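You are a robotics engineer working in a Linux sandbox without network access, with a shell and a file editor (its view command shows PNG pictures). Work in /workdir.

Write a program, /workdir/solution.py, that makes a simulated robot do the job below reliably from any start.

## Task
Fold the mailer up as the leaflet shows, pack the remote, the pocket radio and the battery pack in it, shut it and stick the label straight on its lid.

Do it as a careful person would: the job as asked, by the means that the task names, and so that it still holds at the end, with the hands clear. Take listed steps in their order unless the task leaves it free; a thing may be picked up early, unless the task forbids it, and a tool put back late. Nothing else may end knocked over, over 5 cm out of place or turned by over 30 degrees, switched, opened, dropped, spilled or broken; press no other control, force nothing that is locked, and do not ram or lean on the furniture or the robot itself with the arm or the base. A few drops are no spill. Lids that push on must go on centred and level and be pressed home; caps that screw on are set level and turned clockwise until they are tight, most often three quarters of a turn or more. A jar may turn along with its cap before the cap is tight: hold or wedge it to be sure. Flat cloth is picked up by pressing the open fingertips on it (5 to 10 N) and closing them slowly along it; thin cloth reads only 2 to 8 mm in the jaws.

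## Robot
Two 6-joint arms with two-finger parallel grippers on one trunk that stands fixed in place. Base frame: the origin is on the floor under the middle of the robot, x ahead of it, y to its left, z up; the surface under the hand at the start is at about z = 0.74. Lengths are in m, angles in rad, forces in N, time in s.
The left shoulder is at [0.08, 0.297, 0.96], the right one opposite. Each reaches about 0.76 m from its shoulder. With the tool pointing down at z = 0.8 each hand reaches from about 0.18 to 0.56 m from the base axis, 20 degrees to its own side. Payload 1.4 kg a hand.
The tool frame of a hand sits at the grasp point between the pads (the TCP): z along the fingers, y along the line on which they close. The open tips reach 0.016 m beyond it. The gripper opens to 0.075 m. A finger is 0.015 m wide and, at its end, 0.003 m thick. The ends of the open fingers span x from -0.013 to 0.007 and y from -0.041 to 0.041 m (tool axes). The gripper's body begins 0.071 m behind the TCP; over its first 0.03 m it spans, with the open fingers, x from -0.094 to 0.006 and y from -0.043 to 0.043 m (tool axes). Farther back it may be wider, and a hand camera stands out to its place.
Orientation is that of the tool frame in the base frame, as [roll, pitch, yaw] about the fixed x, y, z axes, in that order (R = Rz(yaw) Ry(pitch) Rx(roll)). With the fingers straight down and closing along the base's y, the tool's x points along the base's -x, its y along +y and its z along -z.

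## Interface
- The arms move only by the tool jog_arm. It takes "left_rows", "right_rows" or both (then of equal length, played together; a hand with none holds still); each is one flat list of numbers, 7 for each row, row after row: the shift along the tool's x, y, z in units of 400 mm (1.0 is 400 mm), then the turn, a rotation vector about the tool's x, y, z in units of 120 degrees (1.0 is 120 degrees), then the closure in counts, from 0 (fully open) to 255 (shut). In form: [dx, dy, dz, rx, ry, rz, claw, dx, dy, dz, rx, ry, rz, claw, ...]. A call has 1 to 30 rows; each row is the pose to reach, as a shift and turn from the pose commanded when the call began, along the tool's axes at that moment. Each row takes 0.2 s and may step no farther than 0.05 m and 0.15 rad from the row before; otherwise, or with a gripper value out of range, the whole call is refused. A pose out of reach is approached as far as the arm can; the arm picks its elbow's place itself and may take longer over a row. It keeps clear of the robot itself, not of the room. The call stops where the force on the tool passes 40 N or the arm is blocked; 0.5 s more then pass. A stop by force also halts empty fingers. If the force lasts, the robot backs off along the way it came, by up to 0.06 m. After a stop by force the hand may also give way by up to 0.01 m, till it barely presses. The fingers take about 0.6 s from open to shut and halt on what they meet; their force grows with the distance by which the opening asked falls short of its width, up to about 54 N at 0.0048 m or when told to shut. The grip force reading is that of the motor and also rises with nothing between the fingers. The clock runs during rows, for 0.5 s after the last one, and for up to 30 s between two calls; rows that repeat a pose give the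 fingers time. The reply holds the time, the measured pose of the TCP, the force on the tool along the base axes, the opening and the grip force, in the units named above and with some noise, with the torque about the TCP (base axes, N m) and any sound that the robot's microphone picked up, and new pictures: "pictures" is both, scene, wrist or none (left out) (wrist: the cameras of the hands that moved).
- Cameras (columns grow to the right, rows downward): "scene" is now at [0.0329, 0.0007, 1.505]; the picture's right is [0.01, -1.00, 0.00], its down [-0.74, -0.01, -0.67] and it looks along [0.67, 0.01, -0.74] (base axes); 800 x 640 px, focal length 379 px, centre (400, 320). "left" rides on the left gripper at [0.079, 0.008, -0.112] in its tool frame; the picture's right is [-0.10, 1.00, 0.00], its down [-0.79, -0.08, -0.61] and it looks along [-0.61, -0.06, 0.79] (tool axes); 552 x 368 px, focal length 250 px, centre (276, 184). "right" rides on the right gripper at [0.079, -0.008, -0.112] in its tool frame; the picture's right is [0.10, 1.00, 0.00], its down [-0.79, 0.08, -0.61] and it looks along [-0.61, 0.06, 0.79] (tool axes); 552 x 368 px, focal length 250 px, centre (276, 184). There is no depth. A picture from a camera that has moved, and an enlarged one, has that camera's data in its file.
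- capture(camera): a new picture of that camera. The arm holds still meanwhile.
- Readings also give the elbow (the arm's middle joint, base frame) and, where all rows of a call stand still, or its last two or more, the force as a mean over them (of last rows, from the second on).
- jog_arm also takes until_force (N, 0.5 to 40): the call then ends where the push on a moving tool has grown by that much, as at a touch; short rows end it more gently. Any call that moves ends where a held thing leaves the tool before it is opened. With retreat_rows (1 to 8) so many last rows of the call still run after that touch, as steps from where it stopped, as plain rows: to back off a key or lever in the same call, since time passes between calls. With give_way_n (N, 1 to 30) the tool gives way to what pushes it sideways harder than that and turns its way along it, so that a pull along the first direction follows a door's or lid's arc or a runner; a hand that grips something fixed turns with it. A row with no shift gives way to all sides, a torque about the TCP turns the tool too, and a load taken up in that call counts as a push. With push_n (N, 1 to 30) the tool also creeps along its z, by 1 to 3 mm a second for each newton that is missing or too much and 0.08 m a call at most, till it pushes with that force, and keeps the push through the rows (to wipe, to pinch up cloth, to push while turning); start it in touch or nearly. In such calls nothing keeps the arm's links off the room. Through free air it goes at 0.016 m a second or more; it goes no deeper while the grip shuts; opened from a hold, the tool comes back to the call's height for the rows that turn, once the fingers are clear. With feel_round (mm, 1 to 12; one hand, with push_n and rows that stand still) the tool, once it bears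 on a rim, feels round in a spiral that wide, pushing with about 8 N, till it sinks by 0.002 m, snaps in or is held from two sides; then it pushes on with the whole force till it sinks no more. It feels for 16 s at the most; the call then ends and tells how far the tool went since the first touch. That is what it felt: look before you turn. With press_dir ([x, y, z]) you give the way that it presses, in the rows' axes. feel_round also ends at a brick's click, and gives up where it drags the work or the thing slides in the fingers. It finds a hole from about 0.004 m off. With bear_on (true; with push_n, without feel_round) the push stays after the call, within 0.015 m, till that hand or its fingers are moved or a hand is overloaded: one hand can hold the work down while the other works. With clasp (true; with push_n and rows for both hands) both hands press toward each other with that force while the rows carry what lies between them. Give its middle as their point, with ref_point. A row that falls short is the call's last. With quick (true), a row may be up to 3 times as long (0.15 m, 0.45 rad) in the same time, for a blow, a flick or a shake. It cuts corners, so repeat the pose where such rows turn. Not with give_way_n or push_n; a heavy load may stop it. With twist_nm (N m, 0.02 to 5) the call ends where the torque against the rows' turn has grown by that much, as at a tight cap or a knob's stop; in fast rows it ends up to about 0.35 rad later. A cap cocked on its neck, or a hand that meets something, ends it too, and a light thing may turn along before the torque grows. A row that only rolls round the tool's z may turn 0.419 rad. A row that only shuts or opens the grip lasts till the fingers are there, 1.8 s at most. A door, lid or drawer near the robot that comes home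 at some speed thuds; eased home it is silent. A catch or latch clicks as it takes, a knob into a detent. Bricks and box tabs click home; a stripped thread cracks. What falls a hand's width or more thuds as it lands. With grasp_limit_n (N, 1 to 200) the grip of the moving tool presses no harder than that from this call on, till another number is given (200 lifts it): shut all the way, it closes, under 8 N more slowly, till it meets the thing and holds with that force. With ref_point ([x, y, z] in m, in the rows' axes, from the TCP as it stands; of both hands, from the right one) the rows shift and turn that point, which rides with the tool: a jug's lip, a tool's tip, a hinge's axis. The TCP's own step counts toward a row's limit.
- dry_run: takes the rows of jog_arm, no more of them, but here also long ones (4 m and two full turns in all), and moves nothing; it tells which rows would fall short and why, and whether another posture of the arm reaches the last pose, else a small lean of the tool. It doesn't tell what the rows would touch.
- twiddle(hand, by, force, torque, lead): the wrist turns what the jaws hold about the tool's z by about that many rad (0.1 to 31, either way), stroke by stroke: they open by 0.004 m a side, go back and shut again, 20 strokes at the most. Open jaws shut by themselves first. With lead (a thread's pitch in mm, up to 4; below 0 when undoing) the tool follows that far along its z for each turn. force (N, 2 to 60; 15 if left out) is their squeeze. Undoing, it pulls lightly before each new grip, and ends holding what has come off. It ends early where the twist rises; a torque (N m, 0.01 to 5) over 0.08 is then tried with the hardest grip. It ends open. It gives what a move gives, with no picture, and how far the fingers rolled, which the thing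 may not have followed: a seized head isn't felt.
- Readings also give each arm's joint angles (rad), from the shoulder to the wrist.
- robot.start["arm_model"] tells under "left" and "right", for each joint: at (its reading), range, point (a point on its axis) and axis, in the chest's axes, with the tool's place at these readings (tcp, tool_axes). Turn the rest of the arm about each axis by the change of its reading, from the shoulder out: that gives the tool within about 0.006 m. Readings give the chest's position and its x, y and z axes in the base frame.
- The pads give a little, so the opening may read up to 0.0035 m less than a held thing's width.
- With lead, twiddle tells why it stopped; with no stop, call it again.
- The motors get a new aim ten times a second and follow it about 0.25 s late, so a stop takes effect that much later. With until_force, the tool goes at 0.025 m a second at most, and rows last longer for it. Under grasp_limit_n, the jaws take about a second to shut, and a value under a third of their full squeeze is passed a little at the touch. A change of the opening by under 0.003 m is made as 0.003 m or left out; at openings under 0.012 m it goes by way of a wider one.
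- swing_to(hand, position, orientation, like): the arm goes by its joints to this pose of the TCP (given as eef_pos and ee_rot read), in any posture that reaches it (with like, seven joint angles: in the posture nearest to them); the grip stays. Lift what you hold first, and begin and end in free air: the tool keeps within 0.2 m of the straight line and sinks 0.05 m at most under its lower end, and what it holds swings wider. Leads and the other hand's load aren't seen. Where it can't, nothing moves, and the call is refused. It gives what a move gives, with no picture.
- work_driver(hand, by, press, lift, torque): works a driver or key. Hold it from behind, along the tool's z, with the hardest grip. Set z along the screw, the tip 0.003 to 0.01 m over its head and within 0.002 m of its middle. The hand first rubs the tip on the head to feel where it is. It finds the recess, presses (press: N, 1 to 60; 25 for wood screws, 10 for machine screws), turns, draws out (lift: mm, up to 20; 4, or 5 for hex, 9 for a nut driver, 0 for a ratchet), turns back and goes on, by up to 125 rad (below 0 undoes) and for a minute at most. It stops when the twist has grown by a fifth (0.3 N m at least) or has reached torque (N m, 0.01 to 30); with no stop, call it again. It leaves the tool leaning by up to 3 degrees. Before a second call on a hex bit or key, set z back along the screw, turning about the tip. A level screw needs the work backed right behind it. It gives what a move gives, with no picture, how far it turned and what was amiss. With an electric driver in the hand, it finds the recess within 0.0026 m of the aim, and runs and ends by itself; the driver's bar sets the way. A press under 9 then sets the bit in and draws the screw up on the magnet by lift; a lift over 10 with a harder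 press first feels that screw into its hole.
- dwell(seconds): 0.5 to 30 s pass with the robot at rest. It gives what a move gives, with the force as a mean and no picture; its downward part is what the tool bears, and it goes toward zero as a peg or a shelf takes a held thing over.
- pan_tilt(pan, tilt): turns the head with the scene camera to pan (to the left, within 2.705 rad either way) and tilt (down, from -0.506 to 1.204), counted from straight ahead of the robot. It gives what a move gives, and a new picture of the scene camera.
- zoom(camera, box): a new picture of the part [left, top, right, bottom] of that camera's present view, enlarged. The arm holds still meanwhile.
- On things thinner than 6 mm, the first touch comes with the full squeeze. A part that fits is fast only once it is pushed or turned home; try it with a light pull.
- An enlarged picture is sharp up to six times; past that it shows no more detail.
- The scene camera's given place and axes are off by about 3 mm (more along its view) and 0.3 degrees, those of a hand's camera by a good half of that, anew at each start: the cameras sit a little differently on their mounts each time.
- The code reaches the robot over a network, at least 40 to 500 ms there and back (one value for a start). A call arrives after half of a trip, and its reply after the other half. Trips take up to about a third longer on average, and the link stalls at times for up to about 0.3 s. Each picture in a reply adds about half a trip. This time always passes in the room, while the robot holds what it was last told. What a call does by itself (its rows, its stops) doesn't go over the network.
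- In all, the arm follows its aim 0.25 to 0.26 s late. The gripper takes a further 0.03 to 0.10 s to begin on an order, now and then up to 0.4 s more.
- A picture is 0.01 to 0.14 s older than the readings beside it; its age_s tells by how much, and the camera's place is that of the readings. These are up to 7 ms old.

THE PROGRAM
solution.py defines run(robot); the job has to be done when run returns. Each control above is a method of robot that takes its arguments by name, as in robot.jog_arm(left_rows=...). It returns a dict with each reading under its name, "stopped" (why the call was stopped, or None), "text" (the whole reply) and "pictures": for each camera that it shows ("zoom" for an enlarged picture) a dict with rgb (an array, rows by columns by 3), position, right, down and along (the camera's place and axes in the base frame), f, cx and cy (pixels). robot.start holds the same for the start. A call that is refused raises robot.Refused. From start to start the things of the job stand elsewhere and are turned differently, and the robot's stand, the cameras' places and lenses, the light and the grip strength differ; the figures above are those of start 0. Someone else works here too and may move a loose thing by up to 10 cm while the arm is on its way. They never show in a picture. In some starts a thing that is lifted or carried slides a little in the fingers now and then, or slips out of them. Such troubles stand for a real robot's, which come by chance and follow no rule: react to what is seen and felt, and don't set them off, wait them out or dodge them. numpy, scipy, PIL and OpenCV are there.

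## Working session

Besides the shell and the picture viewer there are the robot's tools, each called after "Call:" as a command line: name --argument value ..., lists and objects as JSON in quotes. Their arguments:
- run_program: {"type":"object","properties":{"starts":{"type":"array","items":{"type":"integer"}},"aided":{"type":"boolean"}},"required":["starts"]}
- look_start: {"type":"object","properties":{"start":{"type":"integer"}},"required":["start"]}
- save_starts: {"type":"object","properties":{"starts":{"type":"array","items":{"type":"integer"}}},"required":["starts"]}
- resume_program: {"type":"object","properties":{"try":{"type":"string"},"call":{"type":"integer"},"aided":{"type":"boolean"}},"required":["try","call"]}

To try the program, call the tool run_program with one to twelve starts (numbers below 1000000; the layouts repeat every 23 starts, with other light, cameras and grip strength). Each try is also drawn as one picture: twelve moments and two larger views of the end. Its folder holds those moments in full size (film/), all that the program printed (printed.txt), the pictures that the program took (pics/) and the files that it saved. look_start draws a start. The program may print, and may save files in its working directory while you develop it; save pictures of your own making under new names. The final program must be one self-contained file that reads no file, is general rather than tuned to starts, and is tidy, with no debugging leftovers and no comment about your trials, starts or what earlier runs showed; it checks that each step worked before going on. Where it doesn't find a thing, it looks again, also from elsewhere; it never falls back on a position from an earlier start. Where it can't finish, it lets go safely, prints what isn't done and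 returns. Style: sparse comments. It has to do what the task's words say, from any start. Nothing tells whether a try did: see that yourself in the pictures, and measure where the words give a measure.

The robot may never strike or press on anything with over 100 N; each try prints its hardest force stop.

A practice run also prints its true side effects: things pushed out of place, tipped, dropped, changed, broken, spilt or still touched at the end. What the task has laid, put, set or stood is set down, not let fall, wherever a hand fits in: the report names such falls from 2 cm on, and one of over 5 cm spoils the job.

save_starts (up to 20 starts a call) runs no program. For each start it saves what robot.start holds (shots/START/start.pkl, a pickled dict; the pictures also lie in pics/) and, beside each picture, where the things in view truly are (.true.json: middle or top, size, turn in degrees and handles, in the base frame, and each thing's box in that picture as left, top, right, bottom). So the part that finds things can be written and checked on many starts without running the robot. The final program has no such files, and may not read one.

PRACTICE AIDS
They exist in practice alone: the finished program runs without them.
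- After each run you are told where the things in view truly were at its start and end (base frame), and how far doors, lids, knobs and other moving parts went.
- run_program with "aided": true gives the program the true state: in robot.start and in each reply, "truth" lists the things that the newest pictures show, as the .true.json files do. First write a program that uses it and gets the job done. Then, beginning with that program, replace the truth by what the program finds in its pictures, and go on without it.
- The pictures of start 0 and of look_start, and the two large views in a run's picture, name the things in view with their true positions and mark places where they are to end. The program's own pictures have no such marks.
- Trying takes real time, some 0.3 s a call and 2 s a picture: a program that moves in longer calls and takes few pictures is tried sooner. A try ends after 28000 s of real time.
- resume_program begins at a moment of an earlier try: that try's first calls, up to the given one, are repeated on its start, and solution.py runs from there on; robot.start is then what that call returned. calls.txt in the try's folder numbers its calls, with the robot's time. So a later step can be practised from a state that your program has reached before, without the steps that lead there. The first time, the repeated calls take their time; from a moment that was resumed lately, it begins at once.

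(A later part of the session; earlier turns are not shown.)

```bash
cd /workdir && cat src/g_fold.py
```

```text
# ---------------------------------------------------------------- holding the mailer
def sin(degrees):
    return np.sin(rad(degrees))


def cos(degrees):
    return np.cos(rad(degrees))


def side_of(job, arm):
    """The sign of the mailer's x on this arm's side, and the letter of the panels there."""
    return (-1, 'L') if arm is job.left else (1, 'R')


def inward(job, arm, tip, azimuth, tilt, roll=0.0):
    """A pose written for the right hand; the left hand gets its mirror image."""
    if arm is job.left:
        return job.tool((-tip[0], tip[1], tip[2]), 180 - azimuth, tilt, -roll)
    return job.tool(tip, azimuth, tilt, roll)


def by_finger(job, T, gap, toward):
    """Shift a pose so that the open finger on the given side is where the shut tips were."""
    return shifted(T, -np.sign(T[:3, 1] @ job.way(*toward)) * gap / 2 * T[:3, 1])


def hold_down(job, arm, xs, ys, azimuths, avoid, states, claw=SHUT, tilts=(35, 20, 45, 10), rolls=(0, 180, -30, 30, -60, 60, -90, 90), first=None):
    """Press the card on the table, clear of the other hand's stroke; that hand goes to `first` meanwhile."""
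    def stroke(x, y, *turn):
        return [inward(job, arm, (x, y, 5), *turn)] * len(states)
    option, _ = choose(job, arm, stroke, (xs, ys, azimuths, tilts, rolls), states, gap_for(claw), avoid, 'a place to hold the mailer')
    arm.held = stroke(*option)[0]
    go_both(job, {arm: (shifted(arm.held, 0.025 * UP), claw), **({other(job, arm): first} if first else {})})
    job.bot.move({arm: [shifted(arm.held, 0.007 * UP), arm.pressing(arm.held, -2 * UP), arm.pressing(arm.held, -17 * UP)]}, speed=0.1)
    say(job, arm, 'hold')


def let_go(job, arm, lift=0.025):
    job.bot.move({arm: [arm.held, shifted(arm.held, lift * UP)]})


def clamp_pose(job, arm, out, z):
    return inward(job, arm, (20, -64 - out, z), 180, 30)


def clamp(job, arm):
    """Take the front wall by its faces, stand it upright and press it on the table."""
    out = 33 * cos(job.angles['front'])
    go(job, arm, clamp_pose(job, arm, out, 85), OPEN)
    job.bot.move({arm: [clamp_pose(job, arm, out, 14), (clamp_pose(job, arm, out, 11), claw_for(0.045))]})
    job.bot.move({arm: (clamp_pose(job, arm, 0, 10), SHUT)}, speed=0.02, rest=6, grasp_limit_n=35)
    say(job, arm, f'clamped {arm.gap}')
    if not 0.0005 < arm.gap < 0.007:
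        raise Trouble('the front wall is not in the fingers')
    arm.held = clamp_pose(job, arm, 0, 6)
    job.bot.move({arm: arm.pressing(arm.held, -15 * UP)}, speed=0.1)
    job.angles['front'] = 89


def unclamp(job, arm):
    job.bot.move({arm: clamp_pose(job, arm, 0, 11)})
    job.bot.grip({arm: OPEN}, grasp_limit_n=200)
    job.bot.move({arm: [clamp_pose(job, arm, 8, 20), clamp_pose(job, arm, 8, 85)]})


# ---------------------------------------------------------------- folding
def front_edge(angle):
    return vec(-64 - 65.3 * cos(angle), 65.3 * sin(angle))


def by_corner(job, T, gap, corner, lean):
    """Lean a pose sideways, and shift it so that the corner of its nearer finger is at the given place."""
    R = rot(job.way(0, rad(lean), 0)) @ T[:3, :3]
    return pose(R, job.at(*corner) - R @ vec(0.0065, -np.sign(R[:, 1] @ job.way(0, 1, 0)) * gap / 2, TIP))


def front_pad(job, arm, angle, tilt, x, lean):
    """One open finger lies against the front wall's edge, its tip reaching under the wall."""
    s, slope = side_of(job, arm)[0], min(tilt, 90 - angle)
    y, z = front_edge(angle) + 14 * vec(sin(slope), -cos(slope))
    return by_corner(job, inward(job, arm, (0, 0, 0), 90, tilt, -90), 0.075, (s * x, y, max(z, 5)), s * lean)


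def front_push(job, arm, angle, *option):
    """The aim that drives the wall on; while the edge rides on the pad it is also pushed toward its crease."""
    along, across = np.interp(angle, (10, 25, 60, 140), (1, 7, 7, 5)), np.interp(angle, (10, 18, 35, 55), (2, 5, 5, 0))
    force = job.way(0, along * sin(angle) + across * cos(angle), along * cos(angle) - across * sin(angle))
    return arm.pressing(front_pad(job, arm, angle, *option), force, job.at(side_of(job, arm)[0] * option[1], *front_edge(angle)))


def crease_front(job):
    """One finger presses the base while the other draws the front wall's edge up."""
    bot, arm = job.bot, job.right

    def pinch(x, y, z, tilt):
        return by_corner(job, job.tool((0, 0, 0), 90, tilt, -90), arm.gap, (x, y, z), 22)

    def near_pad():
        return apply(inv(job.B) @ arm.now, [0.0065, -np.sign(arm.now[:3, 1] @ job.way(0, 1, 0)) * arm.gap / 2, TIP]) * 1000

    def follow_pad():
        job.B = shifted(job.B, job.way(0, near_pad()[1] - edge, 0) / 1000)

    def turned(angle):
        return hinge(job.at(0, -64, 1.5), job.way(-1, 0, 0), rad(angle - first)) @ pinch(x, edge, height, 3)

    def lifted(angle):
        return arm.pressing(turned(angle), job.way(0, 1, -20), job.at(x, -60, 3))
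    first, height = 0, 0
    edge = front_edge(job.angles.get('front', 0))[0]
    go(job, job.left, rest_pose(job.left))
    go(job, arm, pinch(30, -137, 35, 8), OPEN)
    bot.move({arm: pinch(30, -137, 6, 8)})
    bot.settle({arm: pinch(30, -137, 6, 8)}, 0.002, 1)
    bot.move({arm: arm.pressing(pinch(30, -137, 0, 8), -1.5 * UP, job.at(30, -137, 0))}, speed=0.04, rest=1)
    say(job, arm, f'down {near_pad()}')
    for ahead in (3, 8, 13, 18):
        bot.move({arm: arm.pressing(pinch(38 + ahead, edge + ahead, 0, 8), job.way(1.5, 1.5, -1.5), job.at(41, edge, 0))}, speed=0.04)
        say(job, arm, f'touch {near_pad()}')
        if near_pad()[1] > edge + 1.5:
            break
    follow_pad()
    x = near_pad()[0]
    bot.move({arm: [arm.pressing(pinch(x, edge, 0, 3), job.way(0, 0.5, -4)), lifted(0)]}, speed=0.08)
    say(job, arm, f'pressed {near_pad()}')
    bot.move({arm: (lifted(0), claw_for(0.065))}, grasp_limit_n=28, rest=2)
    say(job, arm, f'squeezed {arm.gap} {near_pad()}')
    follow_pad()
    last = next(a for a in range(48, 0, -2) if arm.slack(arm.joints_for(turned(a), arm.q, -0.3)[0]) > 0.12)
    for part in (((7, 0.062), (14, 0.059), (21, 0.057)), ((28, 0.057), (35, 0.057)), (((35 + last) / 2, 0.057), (last, 0.057))):
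        bot.move({arm: [(lifted(a), claw_for(g)) for a, g in part]}, speed=0.07)
        say(job, arm, f'lifted {arm.gap} {bot.reply["right_gripper_force"]} {near_pad()}')
        if bot.reply['stopped'] or arm.gap < 0.058:
            break
    bot.wait(4)
    say(job, arm, f'waited {arm.gap}')
    bot.move({arm: (shifted(arm.now, 0.002 * UP), claw_for(0.057))})
    bot.grip({arm: OPEN}, grasp_limit_n=200)
    bot.move({arm: [shifted(arm.aim, job.way(0, -0.012, 0.015)), pinch(x, -150, 70, 0)]})
    job.look(front=26)


def behind_back(x, angle, r, out=0):
    """A point on the outer face of the back wall and lid, r from the crease."""
    return x, 64 + r * cos(angle) + out * sin(angle), r * sin(angle) - out * cos(angle)


def raise_back(job):
    """The right hand rocks the blank on its front crease; the left gets under the lid's wing and lifts."""
    bot, left, right = job.bot, job.left, job.right

    def pad(angle, azimuth, twist, x=-120):
        return by_finger(job, job.tool(behind_back(x, angle, 150), azimuth, 60 + min(angle, 30) / 4, twist * angle - 90), 0.075, (0, 0, -1))
    arc = (2, 15, 35, 60, 80, 95)
    option, swept = choose(job, left, lambda *o: [pad(a, *o) for a in arc], ((25, 30, 20, 35), (0.4, 0.3, 0.5, 0.2, 0)),
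                           [{'back': a + 9} for a in arc], 0.075, name='the lid')
    right.held = job.tool((30, -110, 5), 90, 0, -90)
    go_both(job, {left: (shifted(pad(2, *option, -175), 0.02 * UP), OPEN), right: (shifted(right.held, 0.05 * UP), SHUT)})
    bot.move({right: [shifted(right.held, 0.007 * UP), right.pressing(right.held, -6 * UP)]}, speed=0.1)
    say(job, right, 'seesaw')
    bot.move({left: [pad(2, *option, -175), pad(2, *option)]})
    let_go(job, right, 0.06)
    say(job, left, 'under'); sync()
    hold_down(job, right, (0, 20, 40), (25, 18), (160, 140, 180, 120), swept, [{'back': a + 5} for a in arc])
    bot.move({left: [left.pressing(pad(a, *option), job.way(1, 0, 0) + 3 * job.normal('back', back=a)) for a in (15, 30, 45, 60, 75, 85, 95)]}, speed=0.1)
    say(job, left, 'lifted')
    bot.wait(3)
    bot.move({left: [pad(a, *option) for a in (75, 60, 45, 35)] + [pad(32, *option, -185)]})
    let_go(job, right)
    job.look(back=48)


def overfold_back(job):
    """Push the back wall far over, and give the crease time to set."""
    bot, left, right = job.bot, job.left, job.right
    start = job.angles['back'] - 12

    def tip(angle, turn, x, roll):
        def at(*values):
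            return np.interp(angle, (start + 8, 90, 130, 150), values)
        return job.tool(behind_back(at(-120, x, x, x), angle, at(140, 115, 55, 50), 3), at(22, -20, -25, -25) + turn, at(58, 48, 40, 30), at(-90, roll, roll, roll))

    def press(angle, force, slide):
        return left.pressing(tip(angle, *option), force * job.normal('back', back=angle) - slide * job.way(0, cos(angle), sin(angle)))

    def reached():
        _, y, z = job.tip_of(left) - vec(0, 64, 1.5)
        return np.degrees(np.arctan2(z, y) + np.arcsin(4 / np.hypot(y, z)))
    arc = np.r_[np.linspace(start, 90, 4), 110, 130, 142, 155]
    option, swept = choose(job, left, lambda *o: [tip(a, *o) for a in arc], ((0, 8, -8, 16), (-20, -40, 0), (-90, -60, -30, 0, -120)),
                           [{'back': a + 14 * (a < 75)} for a in arc], name='the lid')
    hold_down(job, right, (205, 195), (10, -10), (180, 165, 195, 150), swept, [{'back': a} for a in arc], OPEN, rolls=(0, 180),
              first=(shifted(tip(start, *option), job.way(-0.05, 0, 0)), SHUT))
    bot.move({left: [tip(a, *option) for a in arc[:4]] + [press(a, f, 0.8 * f) for a, f in ((100, 2), (115, 4), (130, 6), (138, 7))]})
    say(job, left, f'138 {reached()}')
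    force = 9
    for _ in range(7):
        force += np.clip(0.4 * (154 - reached()), -3, 3)
        bot.move({left: press(155, force, 1.5)}, speed=0.05, rest=6)
        say(job, left, f'pressed {force} {reached()}')
    bot.move({left: [tip(a, *option) for a in (150, 138, 125, 112, 100, 90, 78, 66)]})
    let_go(job, right)
    job.look(back=92)


def raise_front(job, arm):
    """One open finger gets under the creased front wall and pushes it over."""
    bot, holder = job.bot, other(job, arm)
    for last, ys, gap in ((86, (-8, 0), 0.075), (140, (25, 32), 0.045)):
        arc = np.linspace(job.angles['front'] - 6, last, 6)
        states = [{'front': a + 3} for a in arc]
        option, swept = choose(job, arm, lambda *o: [front_pad(job, arm, a, *o) for a in arc], ((20, 15, 10, 25), (35, 20, 50), (20, 12)), states, 0.075, name='the front wall')
        hold_down(job, holder, (30, 50, 70), ys, (180,), swept, states, claw_for(gap), (35, 28, 42, 20), (0, 180),
                  first=(shifted(front_pad(job, arm, arc[0], *option), job.way(0, -0.015, 0.003)), OPEN))
        bot.move({arm: front_pad(job, arm, arc[0], *option), holder: holder.pressing(holder.held, job.way(0, -3, -17))})
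        bot.move({arm: [front_push(job, arm, a, *option) for a in np.linspace(arc[0], last, 11)[1:]]}, speed=0.1)
        say(job, arm, f'front {last}')
        bot.wait(4)
        bot.move({arm: [front_pad(job, arm, a, *option) for a in np.linspace(last - 10, 0.55 * last - 18, 5)]})
        let_go(job, holder)
        job.look(front=0.55 * last)


def fold_ear(job, arm, kind):
    s, letter = side_of(job, arm)
    ear, t = kind + letter, -1 if kind == 'fear' else 1

    def tip(angle, first, last, tilt, roll):
        point = job.on(ear, s * 145, t * 90, -4, **{ear: angle}) * [s, 1, 1]
        return inward(job, arm, point, 180 + t * np.interp(angle, (0, 150), (first, last)), tilt, roll)
    first = min(job.angles.get(ear, 0), 0) - 25
    arc, holder = (first, 0, 30, 60, 90, 120, 145), other(job, arm)
    option, _ = choose(job, arm, lambda *o: [tip(a, *o) for a in arc], ((40, 25, 10, -5), (-20, -35, 0, -50), (45, 35, 55, 63), (90, 45, 0, 135, 180)),
                       [{ear: max(a, first + 25)} for a in arc], 0, holder.balls(holder.q, 0), 'an ear')
    go(job, arm, tip(first, *option), SHUT)
    job.bot.move({arm: [arm.pressing(tip(a, *option), (3.5 - a / 100) * job.normal(ear, **{ear: a})) for a in np.linspace(first + 30, 148 + 4 * t, 10)]}, speed=0.12)
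    say(job, arm, ear)
    job.bot.wait(5)
    job.bot.move({arm: [tip(a, *option) for a in (135, 120, 100, 80, 60, 45)]})
    job.look(**{ear: 80})


def lean_back(job, arm, panel, angle, force):
    """Push the lid away from the robot, out of the hands' way; `panel` is the one whose crease gives."""
    holder, first = other(job, arm), job.angles.get(panel, 0) + 7

    def tip(a, azimuth, tilt, roll):
        return inward(job, arm, job.on('lid', 70, 225, 6, **{panel: a}), azimuth, tilt, roll)
    arc = np.linspace(first, angle, 4)
    option, _ = choose(job, arm, lambda *o: [tip(a, *o) for a in arc], ((115, 100, 130), (55, 45, 65), (90, 0, -90, 45)),
                       [{panel: a - 3} for a in arc], 0, holder.balls(holder.q, 0), 'the lid')
    go(job, arm, tip(first, *option), SHUT)
    job.bot.move({arm: [arm.pressing(tip(a, *option), -force * job.normal('lid', **{panel: a})) for a in arc[1:]]}, speed=0.1, rest=int(3 * force))
    say(job, arm, 'leant')
    job.bot.move({arm: [tip(a, *option) for a in arc[-2::-1]]})
    job.look(**{panel: (angle + first) / 2})


def stand_back(job, arm):
    """Folding the ears lets the back wall sag; push it upright again."""
    holder = other(job, arm)

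    def tip(angle, azimuth, tilt, roll, x):
        return inward(job, arm, behind_back(x, angle, 150, 3), azimuth, tilt, roll)
    first = job.angles['back'] - 10
    option, _ = choose(job, arm, lambda *o: [tip(first, *o[:3], 170), tip(first, *o), tip(97, *o)], ((180, 195, 165), (50, 40, 60), (90, 45, 0), (75,)),
                       [{}, {}, {'back': 92}], 0, holder.balls(holder.q, 0), 'the lid')
    go(job, arm, tip(first, *option[:3], 170), SHUT)
    job.bot.move({arm: [tip(first, *option), tip(101, *option)]}, speed=0.1)
    say(job, arm, 'back upright')
    job.bot.move({arm: [tip(first, *option), tip(first, *option[:3], 170)]}, speed=0.1)
    job.look(back=82)


def side_pose(job, arm, tip, tilt, gap, y, lean):
    """The hand leans toward the robot, clear of the lid; `tip` is the inner fingertip."""
    T = inward(job, arm, (tip[0], y, tip[2]), 180, tilt, 90)
    T = hinge(apply(T, [0, 0, TIP]), job.way(1, 0, 0), rad(lean)) @ T
    return by_finger(job, T, gap, (-side_of(job, arm)[0], 0, 0))


def on_side(job, outer, rolled, r):
    """A point on the outer face of the side, r beyond the top of the outer wall."""
    return job.on('innerR' if r > 0 else 'outerR', 168 + r, 0, -3, outerR=outer, topR=min(rolled, 90), innerR=max(rolled - 90, 0))


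def side_push(job, arm, outer, rolled, r, tilt, gap, force, place):
    """A row in which the inner fingertip pushes on the side; from the level position on it pushes straight down."""
    slope = outer + (min(rolled, 180 - outer) if r > 0 else 0)
    push = force * job.way(-side_of(job, arm)[0] * sin(slope), 0, cos(slope))
    return arm.pressing(side_pose(job, arm, on_side(job, outer, rolled, r), tilt, gap, *place), push), claw_for(gap)


def side_place(job, arm, steps, state):
    letter, holder = side_of(job, arm)[1], other(job, arm)
    return choose(job, arm, lambda *place: [side_pose(job, arm, tip, tilt, gap, *place) for tip, tilt, gap in steps], ((-15, -25, -35), (12, 20, 28)),
                  [state] * len(steps), max(s[2] for s in steps), holder.balls(holder.q, 0), 'the side', [n + letter for n in ('outer', 'top', 'inner', 'fear', 'bear')])[0]


def crease_side(job, arm):
    """The clamp tips the box so that a finger gets under the side; the finger lifts the outer wall and folds its top over."""
    bot, holder = job.bot, other(job, arm)
    s, letter = side_of(job, arm)
    lift = [(a, 0, -18, 58 - a / 4, 0, 6) for a in (17, 25, 37, 45, 62, 70, 82, 90)]
    fold = [(90, 5, 15, 35, 0, 5), (90, 10, 38, 32, 0, 5), (90, 35, 38, 25, 0, 5), (90, 60, 38, 20, 0, 5), (80, 85, 38, 20, 0, 5), (70, 105, 38, 20, 0, 5), (62, 118, 38, 20, 0, 5)]
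    place = side_place(job, arm, [((245, 0, 10), 58, 0)] + [(on_side(job, *p[:3]), *p[3:5]) for p in lift[::7] + fold[1::2]], {})

    def under(x, z):
        return side_pose(job, arm, (x, 0, z), 58, 0, *place)
    go(job, arm, under(260, 16), SHUT)
    bot.move({holder: [holder.held, hinge(job.at(-s * job.half_width(-s), 0, 0), job.way(0, -s, 0), np.arctan(58 / (238 + job.half_width(-s)))) @ holder.held]})
    say(job, holder, 'tilted')
    bot.move({arm: [under(245, 10), under(210, 10)]}, speed=0.08)
    bot.move({holder: [holder.held, holder.pressing(holder.held, -15 * UP)]}, speed=0.1)
    bot.move({arm: [arm.pressing(under(x, 10), job.way(-3 * s, 0, 3)) for x in (185, 165, 148)] + [side_push(job, arm, *p, place) for p in lift]}, speed=0.09)
    say(job, arm, 'outer up')
    for p in fold:
        bot.move({arm: side_push(job, arm, *p, place)}, speed=0.06)
        say(job, arm, f'fold {p}')
    bot.wait(4)
    say(job, arm, 'held')
    bot.move({arm: [side_pose(job, arm, on_side(job, outer, rolled, 42), 35, 0, *place) for outer, rolled in ((60, 100), (54, 80), (48, 60), (42, 50))]})
    job.look(**{'outer' + letter: 50, 'top' + letter: 60, 'inner' + letter: 10})


def latch_side(job, arm):
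    """The open fingers straddle the side, roll the inner wall down and squeeze its tabs into the slots."""
    bot = job.bot
    s, letter = side_of(job, arm)
    outer, rolled = job.angles['outer' + letter], job.angles['top' + letter] + job.angles['inner' + letter]
    level = max(rolled, 90)
    steps = [(outer - 8, rolled - 12, 42, 45, 0.06, 0), (outer + 5, rolled, 42, 42, 0.06, 2), (72, (rolled + level) / 2, 42, 30, 0.06, 3), (88, level, 42, 12, 0.056, 4),
             (90, level + 8, 40, 0, 0.054, 6), (90, 118, 42, 0, 0.052, 8), (90, 135, 42, 0, 0.042, 10)]
    place = side_place(job, arm, [(on_side(job, *p[:3]), *p[3:5]) for p in steps[::2]], {'back': 90})
    go(job, arm, *side_push(job, arm, *steps[0], place))
    for p in steps[1:]:
        bot.move({arm: side_push(job, arm, *p, place)}, speed=0.06)
        say(job, arm, f'roll {p}')
    checkpoint(job, 'straddle' + letter)
    z = job.tip_of(arm)[2]
    bot.move({arm: (arm.pressing(side_pose(job, arm, (100, 0, z - 5), 0, 0, *place), -10 * UP), SHUT)}, speed=0.03, rest=8)
    say(job, arm, f'squeezed {arm.gap}')
    bot.move({arm: side_pose(job, arm, (100, 0, z), 0, 0, *place)})
    bot.grip({arm: claw_for(0.04)})
    say(job, arm, f'open {arm.gap}')
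    bot.move({arm: side_pose(job, arm, (100, 0, 100), 0, 0, *place)})
    job.look(**{'outer' + letter: 90, 'top' + letter: 90, 'inner' + letter: 90, 'back': 90})
```

```bash
cd /workdir && cat src/d_see.py src/e_survey.py
```

```text
# ---------------------------------------------------------------- seeing
def tints(view):
    """Brownness, log brightness, and a brownness that blurs evenly across edges."""
    if not hasattr(view, 'tints'):
        im = cv2.GaussianBlur(view.rgb.astype(np.float32), (0, 0), 0.8)
        total = im.sum(2) + 20
        warm = im[..., 0] - im[..., 2]
        view.tints = warm / total, np.log(total), warm / np.percentile(total[::4, ::4], 85)
    return view.tints


def robot_mask(view, arms, grow=5):
    """Where the arms and hands lie in a picture."""
    mask = np.zeros((view.h, view.w), np.uint8)
    ball = np.array([unit(p) for p in np.array(np.meshgrid(*[[-1, 0, 1]] * 3)).reshape(3, -1).T if p.any()])
    for arm in arms:
        T = arm.now
        joints = apply(arm.stand(arm.error), arm.chain.frames(arm.q + arm.error[6:])[1])
        hulls = [apply(T, h) for h in hand_hulls(arm.gap)]
        if np.linalg.norm(view.T[:3, 3] - apply(T, arm.camera[:3, 3])) < 0.03:
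            hulls = hulls[:5]
        else:
            hulls += [np.vstack([joints[i] + r * ball, joints[j] + r * ball])
                      for i, j, r in ((1, 2, 0.055), (2, 3, 0.06), (3, 4, 0.055), (4, 5, 0.055))]
        for hull in hulls:
            hull = hull[apply(inv(view.T), hull)[:, 2] > 0.015]
            if len(hull) > 2:
                cv2.fillConvexPoly(mask, cv2.convexHull(np.clip(view.project(hull), -9000, 9000).astype(np.int32)), 1)
    return cv2.dilate(mask, np.ones((2 * grow + 1,) * 2, np.uint8)).astype(np.float32)


def flat_outline():
    P, N = (np.vstack([r[i][r[2]] for r in RIMS.values()]) for i in (0, 1))
    keep = ~np.any([inside(p[3], (P + 0.006 * N)[:, :2]) for p in PANELS.values()], 0) & (abs(P[:, 0]) < 0.238)
    P, N = list(P[keep]), list(N[keep])
    for sx in (-1, 1):
        for y in (-0.053, -0.010, 0.0, 0.010, 0.053):
            P, N = P + [vec(sx * 0.2386, y, 0)], N + [vec(sx, 0, 0)]
    return np.array(P), np.array(N)


FLAT = flat_outline()


def edge_search(view, image, uv, n, reach, mask):
    """Strongest fall of `image` along each normal: its offset and its strength."""
    s = np.arange(-reach, reach + 0.1, 0.5)
    U = uv[:, None] + n[:, None] * s[:, None]
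    g = view.sample(image, U - n[:, None]) - view.sample(image, U + n[:, None])
    g *= (view.sample(mask, U) < 0.01) & (U > 3).all(-1) & (U < [view.w - 4, view.h - 4]).all(-1)
    g *= (view.sample(mask, uv[:, None]) < 0.01) & (uv > 3).all(1)[:, None] & (uv < [view.w - 4, view.h - 4]).all(1)[:, None]
    best = g.max(1)
    w = np.maximum(g - 0.5 * best[:, None], 0) * (abs(s - s[g.argmax(1)][:, None]) < 2.1) + 1e-9
    return (w * s).sum(1) / w.sum(1), best


def image_normals(view, P, along, out, T=None):
    uv = view.project(P, T)
    t = view.project(P + 0.001 * along, T) - uv
    n = np.c_[t[:, 1], -t[:, 0]] / (np.linalg.norm(t, axis=1)[:, None] + 1e-9)
    return uv, n * np.where(((view.project(P + 0.001 * out, T) - uv) * n).sum(1) < 0, -1, 1)[:, None]


def camera_from_blank(view, B, mask, reaches, doubt):
    """The camera's pose that fits the flat blank's outline; also its covariance and the share that fits."""
    P, N = apply(B, FLAT[0] + [0, 0, CARD]), FLAT[1] @ B[:3, :3].T
    T = view.T
    for reach in reaches:
        E = P - np.outer(((T[:3, 3] - P) * N).sum(1) > 0, UP * CARD / 4)
        uv, n = image_normals(view, E, np.cross(UP, N), N, T)
        offset, strength = edge_search(view, tints(view)[2], uv, n, reach, mask)
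        ok = (strength > 0.03) & (apply(inv(T), E)[:, 2] > 0.03)
        if ok.sum() < 30:
            return T, np.eye(6), 0.0
        E, goal, n = E[ok], (uv + n * offset[:, None])[ok], n[ok]

        def misfit(x):
            moved = T @ pose(rot(x[:3]), x[3:6])
            D = inv(view.T) @ moved
            return np.r_[((view.project(E, moved) - goal) * n).sum(1) + x[6],
                         rotvec(D[:3, :3]) / doubt[0], D[:3, 3] / doubt[1], x[6] / 0.15]
        fit = least_squares(misfit, np.zeros(7), loss='cauchy', f_scale=max(0.7, reach / 6), max_nfev=15)
        T = T @ pose(rot(fit.x[:3]), fit.x[3:6])
    return T, np.linalg.inv(fit.jac.T @ fit.jac)[:6, :6], np.mean(abs(fit.fun[:-7]) < 1.2)


def top_view(view, image, z, step):
    """Resample a picture on a level plane; rows run along the base's x, columns along its y."""
    x, y = np.meshgrid(np.arange(0.0, 0.95, step), np.arange(-0.75, 0.85, step), indexing='ij')
    uv = view.project(np.stack([x, y, np.full_like(x, z)], -1)).astype(np.float32)
    return cv2.remap(image, uv[..., 0], uv[..., 1], cv2.INTER_LINEAR), lambda r, c: vec(r * step, c * step - 0.75)


def flat_pose(x, y, yaw):
    return pose(rot([0, 0, yaw]), (x, y, TABLE))


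def yaw_of(T):
    return np.arctan2(T[1, 0], T[0, 0])


def find_blank(view, mask):
    """Rough pose of the flat blank, by matching its shape with the brown in the picture."""
    step, half = 0.004, 90
    brown = tints(view)[0]
    score, place = top_view(view, (np.clip((brown - 0.10) / 0.04, -1, 1) * (1 - mask)).astype(np.float32), TABLE, step)
    score = cv2.copyMakeBorder(score, half, half, half, half, cv2.BORDER_CONSTANT, value=0)
    best = (-1, None)
    for yaw in rad(np.arange(0, 360, 3)):
        shape = np.zeros((2 * half + 1,) * 2, np.uint8)
        for panel in PANELS.values():
            cv2.fillPoly(shape, [np.round((panel[3] @ rot([0, 0, yaw])[:2, :2].T)[:, ::-1] / step + half).astype(np.int32)], 1)
        template = 2.0 * shape - cv2.dilate(shape, np.ones((9, 9), np.uint8))
        _, value, _, (c, r) = cv2.minMaxLoc(cv2.matchTemplate(score, template.astype(np.float32), cv2.TM_CCORR))
        best = max(best, (value / abs(template).sum(), flat_pose(*place(r, c), yaw)), key=lambda b: b[0])
    return best[1] if best[0] > 0.4 else None


def find_fingertips(arm, views):
    """Where the open fingertips show in a hand camera, from pictures with different backgrounds."""
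    bright = np.percentile([v.rgb.astype(np.float32).sum(2) for v in views], 75, axis=0).astype(np.float32)
    found = []
    for s in (-1, 1):
        point = vec(0.006, s * (arm.gap / 2 + 0.001), 0.0145)
        grid = np.stack(np.meshgrid(np.arange(-12, 12, 0.2), np.arange(-9, 12, 0.2)), -1) + views[0].project(point, arm.mount)
        patch = views[0].sample(bright, grid)
        dark = patch < (np.percentile(patch[-15:], 10) + np.median(patch[:10])) / 2
        _, labels = cv2.connectedComponents(dark.astype(np.uint8))
        finger = labels == np.bincount(labels[-1][dark[-1]], minlength=1).argmax()
        top = np.argmax(finger.sum(1) >= 8)
        if 0 < top < 90:
            found.append((point, vec(grid[top:top + 5][finger[top:top + 5], 0].mean(), grid[top, 0, 1])))
    return [(point, (uv - views[0].c) / views[0].f) for point, uv in found]


# ---------------------------------------------------------------- getting ready
def rest_pose(arm):
    return tool_at(vec(0.2, arm.side * (0.47 if arm.side > 0 else 0.42), 0.98), -UP, vec(-1, -0.8 * arm.side, 0))


def corners(B, angles):
    F = panel_frames(B, angles)
    return np.vstack([apply(F[n], np.c_[p[3], np.zeros(len(p[3]))]) for n, p in PANELS.items()])


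def azimuth_from(arm, point):
    d = point - arm.chain.point[0]
    return np.degrees(np.arctan2(d[1], d[0]))


class Job:
    def __init__(self, robot):
        self.bot = Robot(robot)
        self.left, self.right = self.bot.arms
        self.B, self.angles, self.things = None, {}, {}

    def at(self, x, y, z):
        """A point given in mm in the mailer's frame."""
        return apply(self.B, vec(x, y, z) / 1000)

    def way(self, *d):
        """A vector given along the mailer's axes."""
        return self.B[:3, :3] @ vec(*d)

    def on(self, panel, x, y, z, **angles):
        """Where a point of the flat blank is now, or at the given angles; in mm in the mailer's frame."""
        return apply(panel_frames(np.eye(4), {**self.angles, **angles})[panel], vec(x, y, z) / 1000) * 1000

    def normal(self, panel, **angles):
        return panel_frames(self.B, {**self.angles, **angles})[panel][:3, 2]

    def half_width(self, s):
        return 105 if self.angles.get('outer' + 'LR'[s > 0], 0) > 30 else 238

    def tool(self, tip, azimuth, tilt, roll=0.0):
        """Tool pose in the mailer's frame; at roll 0 the camera trails under the hand, at 90 it is on its left."""
        T = tool_at(vec(*tip) / 1000, heading(azimuth, tilt), heading(azimuth, tilt - 90))
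        return self.B @ T @ pose(rot([0, 0, rad(roll)]))

    def tip_of(self, arm):
        return apply(inv(self.B), arm.tip) * 1000

    def park(self, *arms):
        self.bot.travel({a: rest_pose(a) for a in arms or self.bot.arms})

    def survey(self):
        """Find the blank, and level the head camera on it."""
        bot = self.bot
        self.park()
        for target in (vec(0.44, 0, TABLE), vec(0.44, 0.25, TABLE), vec(0.44, -0.25, TABLE)):
            view = bot.turn_head(target)
            B = find_blank(view, robot_mask(view, bot.arms))
            if B is None:
                continue
            view = bot.overview(corners(B, {}))
            mask = robot_mask(view, bot.arms, 15)
            T, _, share = camera_from_blank(view, B, mask, (40, 25, 15, 8, 4, 3), (0.1, 0.1))
            if share > 0.6:
                seen = view.T @ inv(T) @ B
                self.B = flat_pose(*view.on_plane(view.project(seen[:3, 3]), TABLE)[:2], yaw_of(seen))
                bot.head_fix = self.B @ inv(seen)
                print('blank', self.B[:3, 3], np.degrees(yaw_of(self.B)), 'fix', seen[:3, 3] - self.B[:3, 3], np.degrees(rotvec(bot.head_fix[:3, :3])), share)
                return
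        raise Trouble('the flat mailer was not found')

    def sight(self, arm, view, reaches, doubt):
        T, cov, share = camera_from_blank(view, self.B, robot_mask(view, self.bot.arms, 8), reaches, doubt)
        if share > 0.75:
            cov = cov + np.diag([0.002 ** 2] * 3 + [0.0005 ** 2] * 3)
            return arm.q, T, np.linalg.cholesky(np.linalg.inv(cov)).T

    def learn_arm(self, arm):
        """Look at the blank from several postures and fit the arm's errors."""
        bot, views = self.bot, []
        middle = apply(self.B, [0, 0.05, 0]) * 0.5 + vec(0.4, 0, TABLE) * 0.5
        for dx, dy, z, tilt, swing, roll in ((-0.04, 0.10, 0.95, 0, 0, 0), (0.02, 0.02, 0.90, 15, 15, 50), (0.03, -0.06, 0.87, 30, 0, 85),
                                             (-0.08, -0.04, 0.85, 10, -25, 30), (-0.09, 0.08, 0.86, 10, -30, -40),
                                             (0.0, 0.05, 0.85, 25, 10, -85), (0.06, 0.11, 0.88, 20, -20, -45), (-0.02, 0.0, 0.92, 12, 20, 0)):
            tip = vec(middle[0] + dx, middle[1] + arm.side * dy, z)
            azimuth = azimuth_from(arm, tip)
            reach = np.linalg.norm((tip - arm.chain.point[0])[:2])
            out = heading(azimuth, 90)
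            along = rot(out * rad(swing * arm.side)) @ heading(azimuth, max(tilt, 250 * (reach - 0.44)))
            T = tool_at(tip, along, -out) @ pose(rot([0, 0, rad(roll * arm.side)]))
            T = arm.true(arm.joints_for(T, arm.chain.at, 0.08)[0])
            view = bot.hand_view(arm, bot.travel({arm: (T, OPEN)}, pictures='wrist'))
            views.append(view)
            sight = self.sight(arm, view, (36, 28, 20, 12, 8, 5, 3) if len(arm.sights) < 2 else (12, 8, 5, 3), (0.2, 0.03))
            if sight:
                arm.sights.append(sight)
                arm.calibrate()
        arm.fingertips = find_fingertips(arm, views)
        misfit = arm.calibrate()
        print(arm.hand, len(arm.sights), len(arm.fingertips), 'rms', misfit.std(), 'base', arm.error[:6] * 1e3, np.degrees(arm.error[6:]), 'cam', (inv(arm.mount) @ arm.camera)[:3, 3] * 1e3)
        if len(arm.sights) < 4:
            raise Trouble(f'the {arm.hand} hand camera did not see the mailer')

    def get_ready(self):
        self.survey()
        for arm in self.bot.arms:
            self.learn_arm(arm)
            self.park(arm)
```

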